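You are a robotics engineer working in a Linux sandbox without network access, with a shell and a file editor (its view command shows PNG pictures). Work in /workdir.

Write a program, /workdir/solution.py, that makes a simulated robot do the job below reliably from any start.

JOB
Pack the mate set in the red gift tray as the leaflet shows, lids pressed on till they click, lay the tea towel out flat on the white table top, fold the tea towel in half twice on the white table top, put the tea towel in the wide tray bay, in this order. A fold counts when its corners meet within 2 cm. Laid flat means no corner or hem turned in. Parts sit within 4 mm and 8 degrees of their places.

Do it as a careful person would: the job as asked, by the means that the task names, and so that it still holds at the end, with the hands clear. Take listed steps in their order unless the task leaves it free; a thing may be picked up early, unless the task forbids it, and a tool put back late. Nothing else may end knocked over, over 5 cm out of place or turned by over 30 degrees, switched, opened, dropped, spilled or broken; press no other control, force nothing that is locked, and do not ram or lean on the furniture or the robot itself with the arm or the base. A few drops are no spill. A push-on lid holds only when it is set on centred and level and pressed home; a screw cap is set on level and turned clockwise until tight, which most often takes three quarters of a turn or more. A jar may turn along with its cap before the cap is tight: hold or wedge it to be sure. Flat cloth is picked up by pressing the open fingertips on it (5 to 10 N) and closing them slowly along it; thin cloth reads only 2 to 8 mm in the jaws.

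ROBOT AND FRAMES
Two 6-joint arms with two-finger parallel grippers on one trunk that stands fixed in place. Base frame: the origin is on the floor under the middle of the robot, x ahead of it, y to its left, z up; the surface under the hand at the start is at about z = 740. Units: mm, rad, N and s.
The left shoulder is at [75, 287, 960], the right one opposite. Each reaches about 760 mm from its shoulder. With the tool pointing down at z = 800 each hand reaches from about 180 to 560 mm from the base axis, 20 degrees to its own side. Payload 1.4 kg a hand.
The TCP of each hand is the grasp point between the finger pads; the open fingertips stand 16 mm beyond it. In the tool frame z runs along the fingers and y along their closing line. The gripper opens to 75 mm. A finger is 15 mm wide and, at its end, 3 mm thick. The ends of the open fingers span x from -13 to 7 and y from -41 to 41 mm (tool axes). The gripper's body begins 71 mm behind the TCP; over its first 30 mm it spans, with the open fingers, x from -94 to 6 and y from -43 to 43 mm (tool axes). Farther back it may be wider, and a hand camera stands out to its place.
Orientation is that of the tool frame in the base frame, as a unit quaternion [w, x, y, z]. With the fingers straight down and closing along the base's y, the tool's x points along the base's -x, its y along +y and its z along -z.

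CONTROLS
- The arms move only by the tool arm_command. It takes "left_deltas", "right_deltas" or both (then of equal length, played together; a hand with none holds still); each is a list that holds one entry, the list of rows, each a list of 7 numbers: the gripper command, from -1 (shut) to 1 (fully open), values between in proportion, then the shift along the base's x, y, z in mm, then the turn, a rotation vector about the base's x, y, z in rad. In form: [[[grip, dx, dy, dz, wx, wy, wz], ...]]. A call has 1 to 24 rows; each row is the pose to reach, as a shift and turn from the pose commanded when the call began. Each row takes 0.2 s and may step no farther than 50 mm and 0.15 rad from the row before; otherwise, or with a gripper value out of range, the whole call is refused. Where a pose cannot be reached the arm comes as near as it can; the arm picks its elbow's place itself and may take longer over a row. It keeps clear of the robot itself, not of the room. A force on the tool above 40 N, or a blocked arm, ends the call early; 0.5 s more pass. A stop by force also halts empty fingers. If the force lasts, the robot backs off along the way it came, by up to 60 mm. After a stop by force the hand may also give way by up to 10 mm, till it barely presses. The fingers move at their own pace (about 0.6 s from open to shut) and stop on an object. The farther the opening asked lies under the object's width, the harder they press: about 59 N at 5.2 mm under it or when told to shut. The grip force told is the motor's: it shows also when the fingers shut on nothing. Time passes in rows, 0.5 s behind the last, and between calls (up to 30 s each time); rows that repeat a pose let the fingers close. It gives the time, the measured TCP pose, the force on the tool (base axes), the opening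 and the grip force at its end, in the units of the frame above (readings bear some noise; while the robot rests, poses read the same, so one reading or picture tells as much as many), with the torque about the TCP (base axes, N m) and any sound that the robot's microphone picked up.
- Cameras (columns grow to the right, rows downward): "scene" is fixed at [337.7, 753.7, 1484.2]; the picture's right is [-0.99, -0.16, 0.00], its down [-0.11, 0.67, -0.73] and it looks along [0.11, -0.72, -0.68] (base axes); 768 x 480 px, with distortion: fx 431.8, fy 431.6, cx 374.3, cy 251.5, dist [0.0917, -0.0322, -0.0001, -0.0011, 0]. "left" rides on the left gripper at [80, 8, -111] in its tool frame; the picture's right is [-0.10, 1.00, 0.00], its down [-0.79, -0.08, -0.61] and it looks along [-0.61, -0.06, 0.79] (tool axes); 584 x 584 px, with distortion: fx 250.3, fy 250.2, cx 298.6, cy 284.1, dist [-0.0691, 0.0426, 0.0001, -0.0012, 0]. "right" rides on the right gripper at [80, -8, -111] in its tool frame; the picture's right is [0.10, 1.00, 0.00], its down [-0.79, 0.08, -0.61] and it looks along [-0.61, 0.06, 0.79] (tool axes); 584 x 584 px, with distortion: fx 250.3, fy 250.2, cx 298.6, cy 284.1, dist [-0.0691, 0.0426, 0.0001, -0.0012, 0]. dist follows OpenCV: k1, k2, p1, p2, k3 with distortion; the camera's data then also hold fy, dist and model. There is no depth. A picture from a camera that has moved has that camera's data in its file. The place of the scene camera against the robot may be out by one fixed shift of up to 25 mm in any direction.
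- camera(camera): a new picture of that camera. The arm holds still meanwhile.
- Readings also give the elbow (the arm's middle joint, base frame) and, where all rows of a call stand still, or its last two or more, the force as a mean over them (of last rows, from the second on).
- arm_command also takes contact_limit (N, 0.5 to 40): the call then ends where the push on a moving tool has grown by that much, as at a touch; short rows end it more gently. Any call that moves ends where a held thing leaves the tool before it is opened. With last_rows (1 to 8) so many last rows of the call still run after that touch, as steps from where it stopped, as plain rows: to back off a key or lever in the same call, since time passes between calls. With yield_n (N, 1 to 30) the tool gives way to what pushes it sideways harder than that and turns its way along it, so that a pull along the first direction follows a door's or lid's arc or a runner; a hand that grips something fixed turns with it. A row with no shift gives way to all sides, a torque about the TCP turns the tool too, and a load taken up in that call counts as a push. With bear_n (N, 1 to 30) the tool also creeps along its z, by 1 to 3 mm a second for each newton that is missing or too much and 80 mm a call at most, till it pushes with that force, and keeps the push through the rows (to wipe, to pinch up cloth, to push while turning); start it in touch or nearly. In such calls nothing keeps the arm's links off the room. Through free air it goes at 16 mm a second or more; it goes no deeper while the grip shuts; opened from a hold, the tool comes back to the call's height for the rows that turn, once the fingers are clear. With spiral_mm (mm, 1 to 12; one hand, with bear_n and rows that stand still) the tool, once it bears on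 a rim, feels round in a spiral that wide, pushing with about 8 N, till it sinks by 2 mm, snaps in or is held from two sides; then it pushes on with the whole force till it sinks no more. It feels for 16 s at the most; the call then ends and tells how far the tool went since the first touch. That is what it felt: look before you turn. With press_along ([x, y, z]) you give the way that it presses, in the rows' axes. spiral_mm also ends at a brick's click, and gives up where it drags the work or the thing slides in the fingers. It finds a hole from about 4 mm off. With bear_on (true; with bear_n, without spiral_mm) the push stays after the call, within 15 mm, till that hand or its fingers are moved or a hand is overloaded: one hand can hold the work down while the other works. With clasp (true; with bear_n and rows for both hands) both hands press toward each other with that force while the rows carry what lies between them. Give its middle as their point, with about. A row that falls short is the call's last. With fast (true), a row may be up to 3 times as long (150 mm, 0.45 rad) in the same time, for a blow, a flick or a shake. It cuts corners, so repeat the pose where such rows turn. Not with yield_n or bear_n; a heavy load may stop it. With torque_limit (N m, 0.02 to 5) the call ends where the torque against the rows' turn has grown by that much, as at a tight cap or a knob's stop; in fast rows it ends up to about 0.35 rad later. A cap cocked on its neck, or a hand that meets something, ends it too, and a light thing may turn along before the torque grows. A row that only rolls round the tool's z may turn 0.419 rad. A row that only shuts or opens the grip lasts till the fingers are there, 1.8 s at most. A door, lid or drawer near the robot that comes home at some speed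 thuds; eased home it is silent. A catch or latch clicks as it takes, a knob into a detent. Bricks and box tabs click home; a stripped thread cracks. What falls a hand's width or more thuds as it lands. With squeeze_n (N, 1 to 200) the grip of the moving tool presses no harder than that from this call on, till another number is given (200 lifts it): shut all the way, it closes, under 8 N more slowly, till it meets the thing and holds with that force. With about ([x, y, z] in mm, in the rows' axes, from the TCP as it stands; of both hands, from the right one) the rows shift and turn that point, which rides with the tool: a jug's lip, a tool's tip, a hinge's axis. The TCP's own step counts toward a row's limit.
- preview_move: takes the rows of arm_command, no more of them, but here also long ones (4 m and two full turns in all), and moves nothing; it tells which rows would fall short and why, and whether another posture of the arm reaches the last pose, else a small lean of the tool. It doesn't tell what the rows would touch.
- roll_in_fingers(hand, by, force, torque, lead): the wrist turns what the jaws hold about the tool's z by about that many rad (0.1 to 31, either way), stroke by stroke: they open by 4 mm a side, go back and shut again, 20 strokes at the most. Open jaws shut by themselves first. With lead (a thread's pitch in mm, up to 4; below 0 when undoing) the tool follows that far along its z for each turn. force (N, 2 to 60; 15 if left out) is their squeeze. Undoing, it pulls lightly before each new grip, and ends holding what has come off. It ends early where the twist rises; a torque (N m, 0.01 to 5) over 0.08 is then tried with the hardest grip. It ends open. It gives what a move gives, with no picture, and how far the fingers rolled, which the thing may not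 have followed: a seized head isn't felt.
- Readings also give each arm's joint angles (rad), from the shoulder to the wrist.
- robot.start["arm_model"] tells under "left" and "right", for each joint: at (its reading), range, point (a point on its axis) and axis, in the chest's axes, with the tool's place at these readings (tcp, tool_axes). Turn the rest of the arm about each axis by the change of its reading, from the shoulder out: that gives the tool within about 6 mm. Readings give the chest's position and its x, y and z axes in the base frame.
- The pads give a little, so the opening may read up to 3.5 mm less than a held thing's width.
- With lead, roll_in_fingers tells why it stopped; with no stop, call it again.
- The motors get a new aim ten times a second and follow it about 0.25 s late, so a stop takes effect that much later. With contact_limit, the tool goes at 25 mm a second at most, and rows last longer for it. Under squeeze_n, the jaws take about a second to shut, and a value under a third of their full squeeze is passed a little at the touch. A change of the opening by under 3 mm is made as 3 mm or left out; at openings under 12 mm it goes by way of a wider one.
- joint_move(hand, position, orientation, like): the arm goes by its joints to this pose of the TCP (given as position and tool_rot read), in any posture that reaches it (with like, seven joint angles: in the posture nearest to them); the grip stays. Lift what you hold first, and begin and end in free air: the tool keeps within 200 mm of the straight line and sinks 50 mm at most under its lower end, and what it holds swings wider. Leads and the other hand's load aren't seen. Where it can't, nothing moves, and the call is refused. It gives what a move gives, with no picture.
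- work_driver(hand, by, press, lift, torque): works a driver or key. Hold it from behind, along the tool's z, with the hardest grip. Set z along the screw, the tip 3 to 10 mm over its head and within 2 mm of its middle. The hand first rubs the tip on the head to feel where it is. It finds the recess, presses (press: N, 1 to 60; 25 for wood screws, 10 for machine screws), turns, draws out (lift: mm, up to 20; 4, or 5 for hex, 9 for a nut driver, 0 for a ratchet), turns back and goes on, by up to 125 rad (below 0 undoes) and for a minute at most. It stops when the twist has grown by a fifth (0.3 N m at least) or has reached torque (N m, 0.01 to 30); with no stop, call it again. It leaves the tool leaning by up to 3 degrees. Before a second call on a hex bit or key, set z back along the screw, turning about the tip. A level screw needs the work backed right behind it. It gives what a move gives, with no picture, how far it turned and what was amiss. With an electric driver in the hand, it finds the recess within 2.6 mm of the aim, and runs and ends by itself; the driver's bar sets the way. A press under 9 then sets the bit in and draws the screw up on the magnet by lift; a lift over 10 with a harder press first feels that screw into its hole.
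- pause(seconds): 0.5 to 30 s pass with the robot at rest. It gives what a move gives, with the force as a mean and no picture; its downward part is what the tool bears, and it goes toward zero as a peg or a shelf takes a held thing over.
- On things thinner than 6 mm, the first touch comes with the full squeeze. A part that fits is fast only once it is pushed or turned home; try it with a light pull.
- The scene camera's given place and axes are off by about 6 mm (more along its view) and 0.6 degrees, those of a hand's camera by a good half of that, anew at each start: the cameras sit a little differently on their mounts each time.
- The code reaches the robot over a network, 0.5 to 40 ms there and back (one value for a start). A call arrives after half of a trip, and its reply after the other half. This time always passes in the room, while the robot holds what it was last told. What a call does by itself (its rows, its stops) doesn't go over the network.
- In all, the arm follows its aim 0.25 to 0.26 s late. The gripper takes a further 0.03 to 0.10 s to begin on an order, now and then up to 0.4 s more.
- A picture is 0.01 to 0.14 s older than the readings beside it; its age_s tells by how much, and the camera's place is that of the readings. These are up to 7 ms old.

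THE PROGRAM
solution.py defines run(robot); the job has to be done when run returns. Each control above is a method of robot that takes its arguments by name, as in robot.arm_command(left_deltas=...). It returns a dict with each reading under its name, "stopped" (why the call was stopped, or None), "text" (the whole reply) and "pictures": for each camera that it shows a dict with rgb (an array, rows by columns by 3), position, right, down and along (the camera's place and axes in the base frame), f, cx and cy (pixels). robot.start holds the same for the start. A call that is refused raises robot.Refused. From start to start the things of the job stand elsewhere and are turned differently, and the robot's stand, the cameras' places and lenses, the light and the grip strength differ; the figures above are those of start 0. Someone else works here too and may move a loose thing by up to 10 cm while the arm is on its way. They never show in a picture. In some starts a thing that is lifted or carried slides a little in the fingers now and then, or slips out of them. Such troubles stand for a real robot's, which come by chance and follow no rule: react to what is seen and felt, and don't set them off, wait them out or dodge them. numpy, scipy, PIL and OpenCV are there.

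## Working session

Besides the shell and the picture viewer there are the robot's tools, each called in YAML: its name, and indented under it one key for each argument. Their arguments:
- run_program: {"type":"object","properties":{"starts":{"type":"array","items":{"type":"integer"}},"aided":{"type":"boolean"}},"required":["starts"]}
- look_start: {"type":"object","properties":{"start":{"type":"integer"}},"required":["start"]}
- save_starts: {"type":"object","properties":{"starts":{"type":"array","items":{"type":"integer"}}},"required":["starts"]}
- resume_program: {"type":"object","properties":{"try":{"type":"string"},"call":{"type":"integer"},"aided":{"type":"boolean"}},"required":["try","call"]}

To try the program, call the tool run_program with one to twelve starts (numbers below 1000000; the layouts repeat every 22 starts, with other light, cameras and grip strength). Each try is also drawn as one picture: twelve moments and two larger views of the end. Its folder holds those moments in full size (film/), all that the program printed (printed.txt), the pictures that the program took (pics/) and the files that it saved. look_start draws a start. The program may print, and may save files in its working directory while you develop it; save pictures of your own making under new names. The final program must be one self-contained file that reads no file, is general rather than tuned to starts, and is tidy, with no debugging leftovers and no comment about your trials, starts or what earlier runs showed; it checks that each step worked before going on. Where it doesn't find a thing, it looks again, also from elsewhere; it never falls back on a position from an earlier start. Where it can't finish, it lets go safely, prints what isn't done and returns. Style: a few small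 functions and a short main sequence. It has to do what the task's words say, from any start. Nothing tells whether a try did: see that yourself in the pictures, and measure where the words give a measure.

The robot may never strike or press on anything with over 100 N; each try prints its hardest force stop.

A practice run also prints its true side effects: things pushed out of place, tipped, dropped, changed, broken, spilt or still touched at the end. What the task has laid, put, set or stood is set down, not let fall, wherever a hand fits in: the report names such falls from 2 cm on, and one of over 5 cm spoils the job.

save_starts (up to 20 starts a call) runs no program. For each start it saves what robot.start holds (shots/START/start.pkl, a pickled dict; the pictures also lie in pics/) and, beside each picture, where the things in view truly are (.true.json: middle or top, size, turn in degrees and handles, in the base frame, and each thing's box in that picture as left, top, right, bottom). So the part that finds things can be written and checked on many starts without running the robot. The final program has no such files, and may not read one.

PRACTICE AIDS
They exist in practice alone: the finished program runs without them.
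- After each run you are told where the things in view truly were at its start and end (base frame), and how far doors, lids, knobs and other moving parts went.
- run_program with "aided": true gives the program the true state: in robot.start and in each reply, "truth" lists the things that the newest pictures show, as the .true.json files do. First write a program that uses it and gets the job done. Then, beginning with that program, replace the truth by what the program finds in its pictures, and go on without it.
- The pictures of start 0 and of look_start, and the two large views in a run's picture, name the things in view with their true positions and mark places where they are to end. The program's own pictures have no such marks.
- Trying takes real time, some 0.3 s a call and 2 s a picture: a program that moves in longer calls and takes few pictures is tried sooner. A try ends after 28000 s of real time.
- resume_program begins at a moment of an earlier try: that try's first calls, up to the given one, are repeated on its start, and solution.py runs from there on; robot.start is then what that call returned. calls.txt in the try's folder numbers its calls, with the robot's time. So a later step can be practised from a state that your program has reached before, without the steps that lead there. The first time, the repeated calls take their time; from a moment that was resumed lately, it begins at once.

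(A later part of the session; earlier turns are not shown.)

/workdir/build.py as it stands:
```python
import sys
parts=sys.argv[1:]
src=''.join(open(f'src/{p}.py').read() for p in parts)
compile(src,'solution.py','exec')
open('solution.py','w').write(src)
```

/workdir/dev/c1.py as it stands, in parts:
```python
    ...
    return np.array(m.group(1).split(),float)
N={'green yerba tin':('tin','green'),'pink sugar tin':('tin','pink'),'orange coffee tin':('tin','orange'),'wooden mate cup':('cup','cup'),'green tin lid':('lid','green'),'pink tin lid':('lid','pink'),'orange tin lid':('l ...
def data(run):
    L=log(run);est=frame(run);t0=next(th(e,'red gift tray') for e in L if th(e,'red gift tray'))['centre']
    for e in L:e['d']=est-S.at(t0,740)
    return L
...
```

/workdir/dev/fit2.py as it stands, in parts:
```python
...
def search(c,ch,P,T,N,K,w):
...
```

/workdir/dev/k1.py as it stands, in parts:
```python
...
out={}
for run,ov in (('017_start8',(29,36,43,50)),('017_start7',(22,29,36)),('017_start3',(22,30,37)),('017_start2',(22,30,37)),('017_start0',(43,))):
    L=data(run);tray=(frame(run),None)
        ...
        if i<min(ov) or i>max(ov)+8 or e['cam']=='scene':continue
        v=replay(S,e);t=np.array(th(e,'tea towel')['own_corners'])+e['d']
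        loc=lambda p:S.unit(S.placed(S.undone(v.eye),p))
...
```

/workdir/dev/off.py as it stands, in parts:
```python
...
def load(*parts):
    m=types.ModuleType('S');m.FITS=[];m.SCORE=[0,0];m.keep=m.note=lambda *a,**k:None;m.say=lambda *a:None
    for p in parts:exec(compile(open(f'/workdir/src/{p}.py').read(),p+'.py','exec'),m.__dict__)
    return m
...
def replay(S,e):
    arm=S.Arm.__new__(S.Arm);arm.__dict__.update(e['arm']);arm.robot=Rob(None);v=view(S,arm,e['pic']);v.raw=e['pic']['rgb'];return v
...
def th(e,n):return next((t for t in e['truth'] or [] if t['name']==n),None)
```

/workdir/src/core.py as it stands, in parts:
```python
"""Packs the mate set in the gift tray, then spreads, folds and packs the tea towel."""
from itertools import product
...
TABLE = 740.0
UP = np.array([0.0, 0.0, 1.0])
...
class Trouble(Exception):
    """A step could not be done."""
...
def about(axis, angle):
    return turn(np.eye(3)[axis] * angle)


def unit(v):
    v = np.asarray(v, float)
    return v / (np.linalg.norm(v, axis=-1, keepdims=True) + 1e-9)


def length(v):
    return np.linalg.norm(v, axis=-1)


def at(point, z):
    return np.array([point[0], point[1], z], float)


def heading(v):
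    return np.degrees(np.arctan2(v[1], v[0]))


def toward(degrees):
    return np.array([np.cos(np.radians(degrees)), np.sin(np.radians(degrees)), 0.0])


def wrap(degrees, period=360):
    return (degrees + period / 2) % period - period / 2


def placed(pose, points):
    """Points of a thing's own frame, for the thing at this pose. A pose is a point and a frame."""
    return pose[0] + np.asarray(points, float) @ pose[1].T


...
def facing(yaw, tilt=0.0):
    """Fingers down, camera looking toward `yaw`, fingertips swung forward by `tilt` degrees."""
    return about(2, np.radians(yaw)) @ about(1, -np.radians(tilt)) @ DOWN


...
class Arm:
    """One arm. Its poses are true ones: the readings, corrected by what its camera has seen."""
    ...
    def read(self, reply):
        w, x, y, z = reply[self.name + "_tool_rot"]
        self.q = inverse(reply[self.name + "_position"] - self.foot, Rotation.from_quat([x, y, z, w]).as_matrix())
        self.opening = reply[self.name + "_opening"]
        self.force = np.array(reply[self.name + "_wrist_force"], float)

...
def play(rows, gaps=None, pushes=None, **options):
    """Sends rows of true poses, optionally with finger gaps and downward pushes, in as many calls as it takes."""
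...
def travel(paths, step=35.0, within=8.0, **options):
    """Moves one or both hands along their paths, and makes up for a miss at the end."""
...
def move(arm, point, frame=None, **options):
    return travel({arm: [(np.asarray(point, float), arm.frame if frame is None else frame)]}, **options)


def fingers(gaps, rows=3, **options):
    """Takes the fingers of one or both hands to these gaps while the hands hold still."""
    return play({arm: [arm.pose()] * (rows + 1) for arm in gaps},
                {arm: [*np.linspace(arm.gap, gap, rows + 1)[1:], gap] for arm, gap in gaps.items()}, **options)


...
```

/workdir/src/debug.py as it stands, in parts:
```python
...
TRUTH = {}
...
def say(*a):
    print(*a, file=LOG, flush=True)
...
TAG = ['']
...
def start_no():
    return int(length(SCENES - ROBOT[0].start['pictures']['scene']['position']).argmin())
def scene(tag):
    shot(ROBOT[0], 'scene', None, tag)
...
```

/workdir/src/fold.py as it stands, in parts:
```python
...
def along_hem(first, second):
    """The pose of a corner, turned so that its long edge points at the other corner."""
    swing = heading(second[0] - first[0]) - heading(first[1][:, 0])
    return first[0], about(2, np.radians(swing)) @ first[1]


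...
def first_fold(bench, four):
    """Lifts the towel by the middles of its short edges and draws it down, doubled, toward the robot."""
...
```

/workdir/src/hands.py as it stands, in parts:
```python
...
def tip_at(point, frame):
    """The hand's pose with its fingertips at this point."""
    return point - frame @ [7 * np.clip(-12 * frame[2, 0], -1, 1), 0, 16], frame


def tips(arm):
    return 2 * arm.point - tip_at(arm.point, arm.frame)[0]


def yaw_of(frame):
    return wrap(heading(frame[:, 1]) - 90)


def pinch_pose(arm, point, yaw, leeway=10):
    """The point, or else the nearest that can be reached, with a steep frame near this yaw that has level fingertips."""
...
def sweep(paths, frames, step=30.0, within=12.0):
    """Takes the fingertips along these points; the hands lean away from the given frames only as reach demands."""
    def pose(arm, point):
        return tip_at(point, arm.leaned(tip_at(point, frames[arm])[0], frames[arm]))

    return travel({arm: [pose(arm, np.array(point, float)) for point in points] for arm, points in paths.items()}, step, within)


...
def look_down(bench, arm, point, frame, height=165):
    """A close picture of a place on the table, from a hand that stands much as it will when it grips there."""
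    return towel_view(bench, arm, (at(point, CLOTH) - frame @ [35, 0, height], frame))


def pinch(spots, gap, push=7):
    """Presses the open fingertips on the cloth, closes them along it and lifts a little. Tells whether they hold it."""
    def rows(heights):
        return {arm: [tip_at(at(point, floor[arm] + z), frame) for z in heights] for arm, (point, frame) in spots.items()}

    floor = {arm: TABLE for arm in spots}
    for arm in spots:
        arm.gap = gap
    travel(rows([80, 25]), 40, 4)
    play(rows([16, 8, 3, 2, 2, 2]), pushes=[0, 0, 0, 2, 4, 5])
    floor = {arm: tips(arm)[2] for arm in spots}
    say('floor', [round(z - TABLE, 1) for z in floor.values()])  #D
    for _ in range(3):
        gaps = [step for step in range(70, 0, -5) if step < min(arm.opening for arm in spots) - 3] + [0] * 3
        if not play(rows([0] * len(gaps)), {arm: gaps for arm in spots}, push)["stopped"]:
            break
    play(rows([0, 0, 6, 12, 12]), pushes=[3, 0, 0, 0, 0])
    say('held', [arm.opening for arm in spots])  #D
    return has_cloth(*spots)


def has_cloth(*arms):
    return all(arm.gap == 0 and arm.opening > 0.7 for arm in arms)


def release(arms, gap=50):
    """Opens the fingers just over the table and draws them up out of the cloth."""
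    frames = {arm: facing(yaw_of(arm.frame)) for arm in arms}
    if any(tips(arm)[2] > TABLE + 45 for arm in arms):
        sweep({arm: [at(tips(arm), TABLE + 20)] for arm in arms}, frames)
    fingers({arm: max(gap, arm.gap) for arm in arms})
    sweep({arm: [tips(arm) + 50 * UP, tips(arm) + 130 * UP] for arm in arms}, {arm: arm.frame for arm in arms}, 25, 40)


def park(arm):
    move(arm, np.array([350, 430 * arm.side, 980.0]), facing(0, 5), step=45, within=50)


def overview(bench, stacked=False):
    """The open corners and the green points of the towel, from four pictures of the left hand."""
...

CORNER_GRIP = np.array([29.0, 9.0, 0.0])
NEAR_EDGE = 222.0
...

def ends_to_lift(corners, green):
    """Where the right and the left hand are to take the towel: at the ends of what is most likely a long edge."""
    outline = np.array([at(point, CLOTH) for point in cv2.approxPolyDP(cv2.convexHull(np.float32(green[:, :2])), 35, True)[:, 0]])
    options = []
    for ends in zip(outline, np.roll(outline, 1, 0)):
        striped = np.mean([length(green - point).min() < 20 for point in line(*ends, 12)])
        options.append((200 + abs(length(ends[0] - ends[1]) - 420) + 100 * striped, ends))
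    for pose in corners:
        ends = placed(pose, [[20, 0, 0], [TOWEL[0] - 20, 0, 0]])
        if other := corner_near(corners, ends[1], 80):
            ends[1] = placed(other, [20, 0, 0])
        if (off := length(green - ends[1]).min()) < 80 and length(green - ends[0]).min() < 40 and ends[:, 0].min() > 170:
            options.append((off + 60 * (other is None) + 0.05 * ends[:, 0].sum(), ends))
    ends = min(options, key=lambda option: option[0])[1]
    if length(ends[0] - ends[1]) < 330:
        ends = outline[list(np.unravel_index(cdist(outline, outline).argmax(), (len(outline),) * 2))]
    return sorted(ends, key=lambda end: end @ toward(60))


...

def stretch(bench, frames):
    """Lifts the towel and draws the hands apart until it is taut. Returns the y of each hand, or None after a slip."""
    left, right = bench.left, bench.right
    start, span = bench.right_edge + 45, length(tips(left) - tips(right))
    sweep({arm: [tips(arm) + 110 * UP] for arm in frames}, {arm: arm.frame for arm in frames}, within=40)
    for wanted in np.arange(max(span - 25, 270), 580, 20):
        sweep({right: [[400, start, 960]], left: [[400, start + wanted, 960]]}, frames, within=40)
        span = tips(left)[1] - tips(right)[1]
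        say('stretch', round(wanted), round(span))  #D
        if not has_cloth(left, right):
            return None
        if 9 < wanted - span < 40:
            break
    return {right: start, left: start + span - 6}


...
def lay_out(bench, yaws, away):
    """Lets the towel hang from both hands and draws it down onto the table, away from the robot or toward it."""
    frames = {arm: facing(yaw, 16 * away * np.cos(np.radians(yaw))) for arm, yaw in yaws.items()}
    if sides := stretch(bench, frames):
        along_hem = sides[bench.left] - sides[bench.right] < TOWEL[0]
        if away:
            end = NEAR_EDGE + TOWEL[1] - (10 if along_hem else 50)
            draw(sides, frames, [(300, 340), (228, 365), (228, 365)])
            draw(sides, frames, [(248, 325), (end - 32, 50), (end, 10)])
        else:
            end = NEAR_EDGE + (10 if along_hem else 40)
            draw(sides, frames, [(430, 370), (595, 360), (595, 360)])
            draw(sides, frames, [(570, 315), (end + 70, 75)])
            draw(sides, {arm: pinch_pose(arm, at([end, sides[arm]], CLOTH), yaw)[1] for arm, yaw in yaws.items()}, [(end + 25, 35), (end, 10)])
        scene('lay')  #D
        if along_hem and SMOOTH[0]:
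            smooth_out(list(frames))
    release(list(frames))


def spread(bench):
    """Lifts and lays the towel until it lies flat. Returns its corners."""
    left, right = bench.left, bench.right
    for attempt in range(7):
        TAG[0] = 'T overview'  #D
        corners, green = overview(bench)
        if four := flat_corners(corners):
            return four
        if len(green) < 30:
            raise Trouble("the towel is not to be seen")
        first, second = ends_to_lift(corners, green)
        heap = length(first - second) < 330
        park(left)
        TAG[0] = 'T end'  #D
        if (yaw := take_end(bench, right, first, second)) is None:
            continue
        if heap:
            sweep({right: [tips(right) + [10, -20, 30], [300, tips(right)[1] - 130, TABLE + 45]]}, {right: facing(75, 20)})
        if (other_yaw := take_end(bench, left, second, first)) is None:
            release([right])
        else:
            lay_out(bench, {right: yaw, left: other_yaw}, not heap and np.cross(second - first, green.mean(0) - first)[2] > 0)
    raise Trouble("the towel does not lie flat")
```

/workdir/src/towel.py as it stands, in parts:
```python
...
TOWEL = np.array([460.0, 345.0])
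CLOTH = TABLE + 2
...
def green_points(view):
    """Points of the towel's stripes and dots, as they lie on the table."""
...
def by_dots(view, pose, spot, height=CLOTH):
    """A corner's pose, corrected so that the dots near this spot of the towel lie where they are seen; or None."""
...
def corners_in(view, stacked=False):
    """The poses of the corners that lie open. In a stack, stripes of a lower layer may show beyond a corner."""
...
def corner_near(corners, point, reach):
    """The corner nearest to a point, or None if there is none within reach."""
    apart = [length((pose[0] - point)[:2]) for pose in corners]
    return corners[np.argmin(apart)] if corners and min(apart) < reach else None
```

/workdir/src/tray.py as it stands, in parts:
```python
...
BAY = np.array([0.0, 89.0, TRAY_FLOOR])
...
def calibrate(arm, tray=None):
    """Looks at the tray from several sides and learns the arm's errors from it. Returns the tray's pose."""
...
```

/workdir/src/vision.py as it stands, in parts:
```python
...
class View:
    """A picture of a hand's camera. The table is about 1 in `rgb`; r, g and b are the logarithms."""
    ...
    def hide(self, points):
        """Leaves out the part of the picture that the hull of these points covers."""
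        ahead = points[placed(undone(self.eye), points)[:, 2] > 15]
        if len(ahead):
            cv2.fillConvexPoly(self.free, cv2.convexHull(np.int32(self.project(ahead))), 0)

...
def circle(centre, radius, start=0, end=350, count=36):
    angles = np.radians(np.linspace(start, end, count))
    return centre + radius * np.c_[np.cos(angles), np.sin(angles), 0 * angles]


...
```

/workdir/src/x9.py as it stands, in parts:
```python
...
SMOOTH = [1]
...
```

```bash
cd /workdir && python3 - <<'E'
import re
p='src/core.py';s=open(p).read()
s=s.replace('''        self.opening = reply[self.name + "_opening"]
''','''        self.opening, self.grip = reply[self.name + "_opening"], reply[self.name + "_grasp_force"]
''')
open(p,'w').write(s)
p='src/hands.py';s=open(p).read()
s=s.replace('''        gaps = [step for step in range(70, 0, -5) if step < min(arm.opening for arm in spots) - 3] + [0] * 3
        if not play(rows([0] * len(gaps)), {arm: gaps for arm in spots}, push)["stopped"]:
            break
''','''        gaps = [step for step in range(70, 12, -5) if step < min(arm.opening for arm in spots) - 3] + [V['shut']] * 6
        if not play(rows([0] * len(gaps)), {arm: gaps for arm in spots}, push, squeeze_n=V['squeeze'])["stopped"]:
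            break
''')
s=s.replace("say('held', [arm.opening for arm in spots])","say('held', [(arm.opening, arm.grip) for arm in spots])")
s=s.replace("return all(arm.gap == 0 and arm.opening > 0.7 for arm in arms)","return all(arm.gap < 9 and arm.opening > 0.7 and arm.grip > 1.5 for arm in arms)")
s=s.replace("CORNER_GRIP = np.array([29.0, 9.0, 0.0])","CORNER_GRIP = np.array([29.0, 12.0, 0.0])")
a=s.index("def ends_to_lift");b=s.index("def stretch")
s=s[:a]+'''def extremes(points):
    return points[list(np.unravel_index(cdist(points, points).argmax(), (len(points),) * 2))]


def ends_to_lift(corners, green, last):
    """The ends of what is most likely a long edge, rather far from the x at which the hands last let go."""
    options = [(500, extremes(green))]
    for pose in corners:
        ends = placed(pose, [[20, 0, 0], [TOWEL[0] - 20, 0, 0]])
        if other := corner_near(corners, ends[1], 90):
            ends[1], doubt = placed(other, [20, 0, 0]), 0
        else:
            nearest = green[length(green - placed(pose, [TOWEL[0] + 20, -30, 0])).argmin()]
            ends[1], doubt = nearest, 50 + 0.6 * length(nearest - ends[1])
        options.append((doubt - 0.4 * abs(ends[:, 0].mean() - last), ends))
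    return sorted(min(options, key=lambda option: option[0])[1], key=lambda end: end @ toward(60))


def take_end(bench, arm, end, along, inward=None):
    """Pinches the corner, or else the outermost stripes, at one end of an edge. Returns the yaw for holding it, or None."""
    inward = along if inward is None else inward
    for attempt in range(3):
        yaw = heading(-along * arm.side) - 90
        view = look_down(bench, arm, end + 25 * inward, pinch_pose(arm, end + 15 * inward, yaw, 90)[1])
        green = green_points(view)
        corner = corner_near(corners_in(view), end, 60)
        if corner and corner[1][:, 0] @ along > 0.7:
            yaw, gap = heading(-corner[1][:, 0] * arm.side) - 90, 40 + 5 * attempt
            point = placed(corner, CORNER_GRIP + [4 * attempt, 3 * attempt, 0])
        elif len(green):
            outermost, gap = green[length(green - end + 60 * inward).argmin()], 46 + 6 * attempt
            point = green[length(green - outermost) < 38].mean(0) + 9 * attempt * inward
        else:
            return None
        point, frame = pinch_pose(arm, point, yaw, 90)
        say('take_end', arm.name, bool(corner), point, round(yaw), round(yaw_of(frame)), gap)  #D
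        if pinch({arm: (point, frame)}, gap):
            return float(np.clip(wrap(yaw_of(frame) - yaw), -90, 90))
        release([arm])
    return None


'''+s[b:]
s=s.replace('''    sweep({arm: [tips(arm) + 110 * UP] for arm in frames}, {arm: arm.frame for arm in frames}, within=40)
''','''    raise_hands(frames)
''')
s=s.replace('''def release(arms, gap=50):''','''def raise_hands(arms):
    """Draws the hands up from the table, round the robot's base plate."""
    sweep({arm: [np.maximum(tips(arm) + z * UP, [x, -1000, 0]) for x, z in ((215, 35), (262, 70), (280, 130))] for arm in arms},
          {arm: arm.frame for arm in arms}, 25, 40)


def release(arms, gap=50):''')
s=s.replace('''    sweep({arm: [tips(arm) + 50 * UP, tips(arm) + 130 * UP] for arm in arms}, {arm: arm.frame for arm in arms}, 25, 40)
''','''    raise_hands(arms)
''')
s=s.replace("if along_hem and SMOOTH[0]:","if along_hem and all(abs(yaw) < 35 for yaw in yaws.values()):")
a=s.index("def spread")
s=s[:a]+'''def take_heap(bench, green):
    """Takes a heap by its near end and by the stripes on its flank. Returns the yaws for holding it."""
    near, far = sorted(extremes(green), key=lambda end: end[0])
    along = unit(far - near)
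    across = np.cross(UP, along)
    yaws = {bench.right: take_end(bench, bench.right, near + 205 * along - 55 * across, -along, across)}
    if yaws[bench.right] is not None:
        sweep({bench.right: [tips(bench.right) + [0, -20, 25], at(tips(bench.right) + [10, -100, 0], TABLE + 60)]}, {bench.right: facing(60, 10)})
        yaws[bench.left] = take_end(bench, bench.left, near, along)
    return yaws


def spread(bench):
    """Lifts and lays the towel until it lies flat. Returns its corners."""
    left, right = bench.left, bench.right
    last = NEAR_EDGE
    for attempt in range(V['lays'] + 1):
        TAG[0] = 'T overview'  #D
        corners, green = overview(bench)
        if four := true_flat(bench, attempt == V['lays']):
            return four
        if attempt == V['lays']: break  #D
        if len(green) < 30:
            raise Trouble("the towel is not to be seen")
        park(left)
        TAG[0] = 'T end'  #D
        if pdist(green).max() < 380:
            yaws, away = take_heap(bench, green), False
        else:
            first, second = ends_to_lift(corners, green, last)
            yaws, away = {right: take_end(bench, right, first, unit(second - first))}, np.cross(second - first, green.mean(0) - first)[2] > 0
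            if yaws[right] is not None:
                yaws[left] = take_end(bench, left, second, unit(first - second))
        if None in yaws.values():
            release([right])
        else:
            lay_out(bench, yaws, away)
            last = NEAR_EDGE + TOWEL[1] * away
    raise Trouble("the towel does not lie flat")
'''
open(p,'w').write(s)
E
cat > src/x10.py <<'E'

class Desk: pass
V = dict(shut=0, squeeze=10, lays=4)
def fresh(robot):
    L, R = Arm(robot, 'left'), Arm(robot, 'right')
    TAG[0] = 'cal'; say('start', start_no())
    b = Desk(); b.left, b.right = L, R
    b.tray = calibrate(R)
    move(R, [330, -580, 1000], facing(-30, 10))
    calibrate(L, b.tray)
    b.d = b.tray[0] - at(TRUTH['red gift tray']['centre'], TABLE)
    b.right_edge = b.tray[0][1] + 212 + 50
    return b
def true_poses(b):
    c = corners() + b.d * [1, 1, 0]; out = []
    for k in range(4):
        u, v = unit(at(c[[1, 0, 3, 2][k] if LONG01 else [3, 2, 1, 0][k]] - c[k], 0)), at(c[[3, 2, 1, 0][k] if LONG01 else [1, 0, 3, 2][k]] - c[k], 0)
        w = UP * np.sign(np.cross(u, v)[2]); out.append((at(c[k], CLOTH), np.c_[u, np.cross(w, u), w]))
    return out
LONG01 = True
def true_flat(b, anyway):
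    c = corners(); ideal = np.array([[0, 0], [460, 0], [460, 345], [0, 345]])
    miss = pdist(c[:, :2]) - pdist(ideal); say('flat misses', miss.round(), c[:, 2], TRUTH['tea towel']['lies_open'])
    if np.abs(miss).max() < (40 if anyway else 13) and (anyway or c[:, 2].max() < 752) and TRUTH['tea towel']['lies_open'] > 0.93:
        P = sorted(true_poses(b), key=lambda p: p[0][0]); return sorted(P[:2], key=lambda p: p[0][1]) + sorted(P[2:], key=lambda p: p[0][1])
def report(b, tag):
    TAG[0] = f'T {tag} overview'; cs, g = overview(b, True); park(b.left); c = corners()
    say('RESULT', tag, *[(c[i] - c[j]).round() for i, j in ((0, 3), (1, 2), (0, 1), (3, 2))], TRUTH['tea towel']['top_z']); return cs
def second(b, ds, lean, push):
    R = b.right; cs = report(b, 'fold1'); c = corners() + b.d; c = c[np.argsort(c[:, 1])]
    two = [corner_near([k for k in cs if k[1][0, 1] < 0], e.mean(0), 60) or (at(e.mean(0), CLOTH), about(2, np.pi / 2)) for e in (c[:2], c[2:])]
    pose = along_hem(*two); TAG[0] = 'T fold aim'
    pose = by_dots(look_down(b, R, placed(pose, [230, 70, 0]), facing(0)), pose, [230, 85, 0], CLOTH + 4) or pose
    for d in ds:
        p, f = pinch_pose(R, placed(pose, [230 - 6, d, 0]), wrap(heading(pose[1][:, 0]), 90))
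        pinch({R: (p, f)}, 52, push); say('MID2', d, lean, push, p, R.opening); TAG[0] = 'T pinched'; View(R)
        if d != ds[-1]:
            move(R, R.point + 15 * UP); move(R, R.point - 22 * UP); release([R], 30); TAG[0] = 'T ridge'; View(R)
    end = b.right_edge + 60; x = p[0]; y0 = end + 235
    sweep({R: [at(p, 850), at(p, 990), [x, y0, 990], [x, y0, 990]]}, {R: facing(0)}, 20); scene('fold2 hang'); say('RESULT hang', corners() - corners().mean(0))
    F = {R: about(0, np.radians(lean)) @ facing(0)}
    sweep({R: [[x, y0 - 15, 960], [x, end + 25, 785], [x, end, 754]]}, F, 20); TAG[0] = 'T fold2 laid'; View(R); say('RESULT laid', corners() - corners().mean(0))
    fingers({R: 40}); sweep({R: [[x, end - 15, 775] if not lean else [x, end - 35, 790]]}, F); release([R], 40); report(b, 'fold2')
    return np.array([x, end, CLOTH])
def transport(b, p, kind):
    R = b.right; c = corners() + b.d; p = np.array([c[:, 0].mean() - 86, p[1], CLOTH]); TAG[0] = 'T packet'; look_down(b, R, p, facing(0))
    if kind == 'B':
        f = facing(80); pinch({R: (p + [0, 8, 0], f)}, 56, 7)
    elif kind == 'A':
        f = facing(0); pinch({R: (p + [0, 0, 0], f)}, 60, 2)
    else:
        f = about(0, np.radians(40)) @ facing(0); R.gap = 44; low = tip_at(p, f)[0] + 16 * UP; rows = lambda ys: {R: [(low + [0, y, z], f) for y, z in ys]}
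        travel(rows([(-70, 70), (-50, 10)]), 30, 4); play(rows([(-45, 3), (-40, 0), (-30, 0), (-20, 0), (-10, 0), (0, 0), (0, 0)]), pushes=[0, 1, 1, 1, 1, 1, 1])
        g = np.r_[np.linspace(40, 12, 6), [V['shut']] * 6]; play(rows([(-(44 - k) * .38, -(44 - k) * .25) for k in np.maximum(g, 12)]), {R: g}, squeeze_n=V['squeeze'])
    say('MID3', kind, R.opening, R.grip); TAG[0] = 'T pinched'; View(R); say('RESULT pinched', corners() - corners().mean(0))
    t = tips(R); sweep({R: [t + [0, 20, 60], t + [0, 110, 200], t + [0, 120, 260]]}, {R: f}, 20)
    F = {R: about(2, np.pi / 2 if kind != 'B' else -np.pi / 2) @ f}; s = 1 if kind != 'B' else -1; bay = placed(b.tray, BAY); x0 = max(200, bay[0] - s * 125)
    sweep({R: [[400, bay[1] + 130, 1030]]}, F, 20); sweep({R: [[x0, bay[1], 1020], [x0, bay[1], 1020]]}, F, 20); scene('bay hang')
    sweep({R: [[x0, bay[1], 985], [bay[0] + s * 75, bay[1], 800], [bay[0] + s * 95, bay[1], 765]]}, F, 20)
    fingers({R: 40}); release([R], 40); TAG[0] = 'T bay'; look_down(b, R, bay, facing(0), 230); c = corners()
    say('RESULT bay', *[(c[i] - c[j]).round() for i, j in ((0, 3), (1, 2), (0, 1), (3, 2))], TRUTH['tea towel']['top_z'], c.mean(0) + b.d - bay)
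def main(robot):
    b = fresh(robot); N = [0, 1, 2, 3, 4, 5, 6, 7, 8, 10, 11, 12].index(start_no()); V['shut'] = 4 * (N % 2); say('variant', V)
    four = spread(b); scene('flat')
    first_fold(b, four)
    p = second(b, [[100], [140, 85], [120]][N // 2 % 3], 35 * (N // 6), [8, 14][N // 4 % 2])
    transport(b, p, 'ABS'[N % 3])
E
python3 build.py core vision tray towel hands fold debug x10; cd dev; python3 - <<'E'
from c1 import *
L=data('017_start8');print(th(L[50],'tea towel')['own_corners'])
S=load('core','vision','tray','towel','hands')
for r in (0,1,2,3,5,7,8,10):
    L=data(f'017_start{r}');g=np.vstack([S.green_points(replay(S,e)) for e in L[8:12]]) if 0 else None
    G=[]
    for e in L[8:12]:
        v=replay(S,e)
        for t in e['truth']:
            if t['name'] in('green tin lid','green yerba tin'):v.hide(np.vstack([S.circle(t['centre']+np.array([0,0,z]),55) for z in(-45,45)]))
        G.append(S.green_points(v))
    g=np.vstack(G);near,far=sorted(S.extremes(g),key=lambda e:e[0]);al=S.unit(far-near);ac=np.cross(S.UP,al);t=np.array(th(L[11],'tea towel')['own_corners'])+L[0]['d']
    print(r,near[:2],far[:2],S.length(far-near).round(),'c2',((t[2]-near)@al).round(),((t[2]-near)@ac).round(),'c3',((t[3]-near)@al).round(),((t[3]-near)@ac).round())
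E
```

```text
[[588.0, -102.0, 741.0], [582.0, 368.0, 742.0], [228.0, 366.0, 741.0], [241.0, -99.0, 766.0]]
0 [250.33  66.29] [513.97 236.28] 314.0 c2 193.0 -93.0 c3 14.0 -15.0
1 [180.23 165.64] [447.88 300.1 ] 300.0 c2 192.0 -113.0 c3 26.0 -18.0
2 [217.61 121.09] [499.96 188.75] 290.0 c2 180.0 -95.0 c3 15.0 11.0
3 [206.44  50.54] [473.93 176.94] 296.0 c2 176.0 -111.0 c3 12.0 -11.0
5 [165.95 144.28] [461.94 154.39] 296.0 c2 218.0 -59.0 c3 37.0 -8.0
7 [222.44 205.66] [507.21 254.66] 289.0 c2 201.0 -120.0 c3 9.0 11.0
8 [214.59  78.53] [493.5  190.56] 301.0 c2 190.0 -111.0 c3 15.0 -20.0
10 [280.65 -13.54] [520.85 158.29] 295.0 c2 202.0 -77.0 c3 12.0 7.0
```

```bash
cd /workdir && grep -h "^PIC.* flat \|1.0 7\|0.99 7" runs/016_start6/log.txt runs/017_start[28]/log.txt | python3 -c "
import sys,re,numpy as np
from scipy.spatial.distance import pdist
for l in sys.stdin:
    c=np.array(eval(re.search(r'\[\[.*\]\]',l)[0]));print(pdist(c[:,:2]).round())" | uniq; sed -i 's/near + 205 \* along - 55 \* across/near + 180 * along - 90 * across/' src/hands.py; sed -i 's/\[\[0, 0\], \[460, 0\], \[460, 345\], \[0, 345\]\]/[[0, 0], [465, 0], [465, 349], [0, 349]]/' src/x10.py; python3 build.py core vision tray towel hands fold debug x10; python3 -m pyflakes solution.py 2>/dev/null | head
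```

```text
[464. 584. 342. 351. 567. 455.]
[469. 597. 353. 333. 561. 465.]
[467. 596. 354. 351. 574. 466.]
[470. 590. 347. 354. 578. 465.]
```

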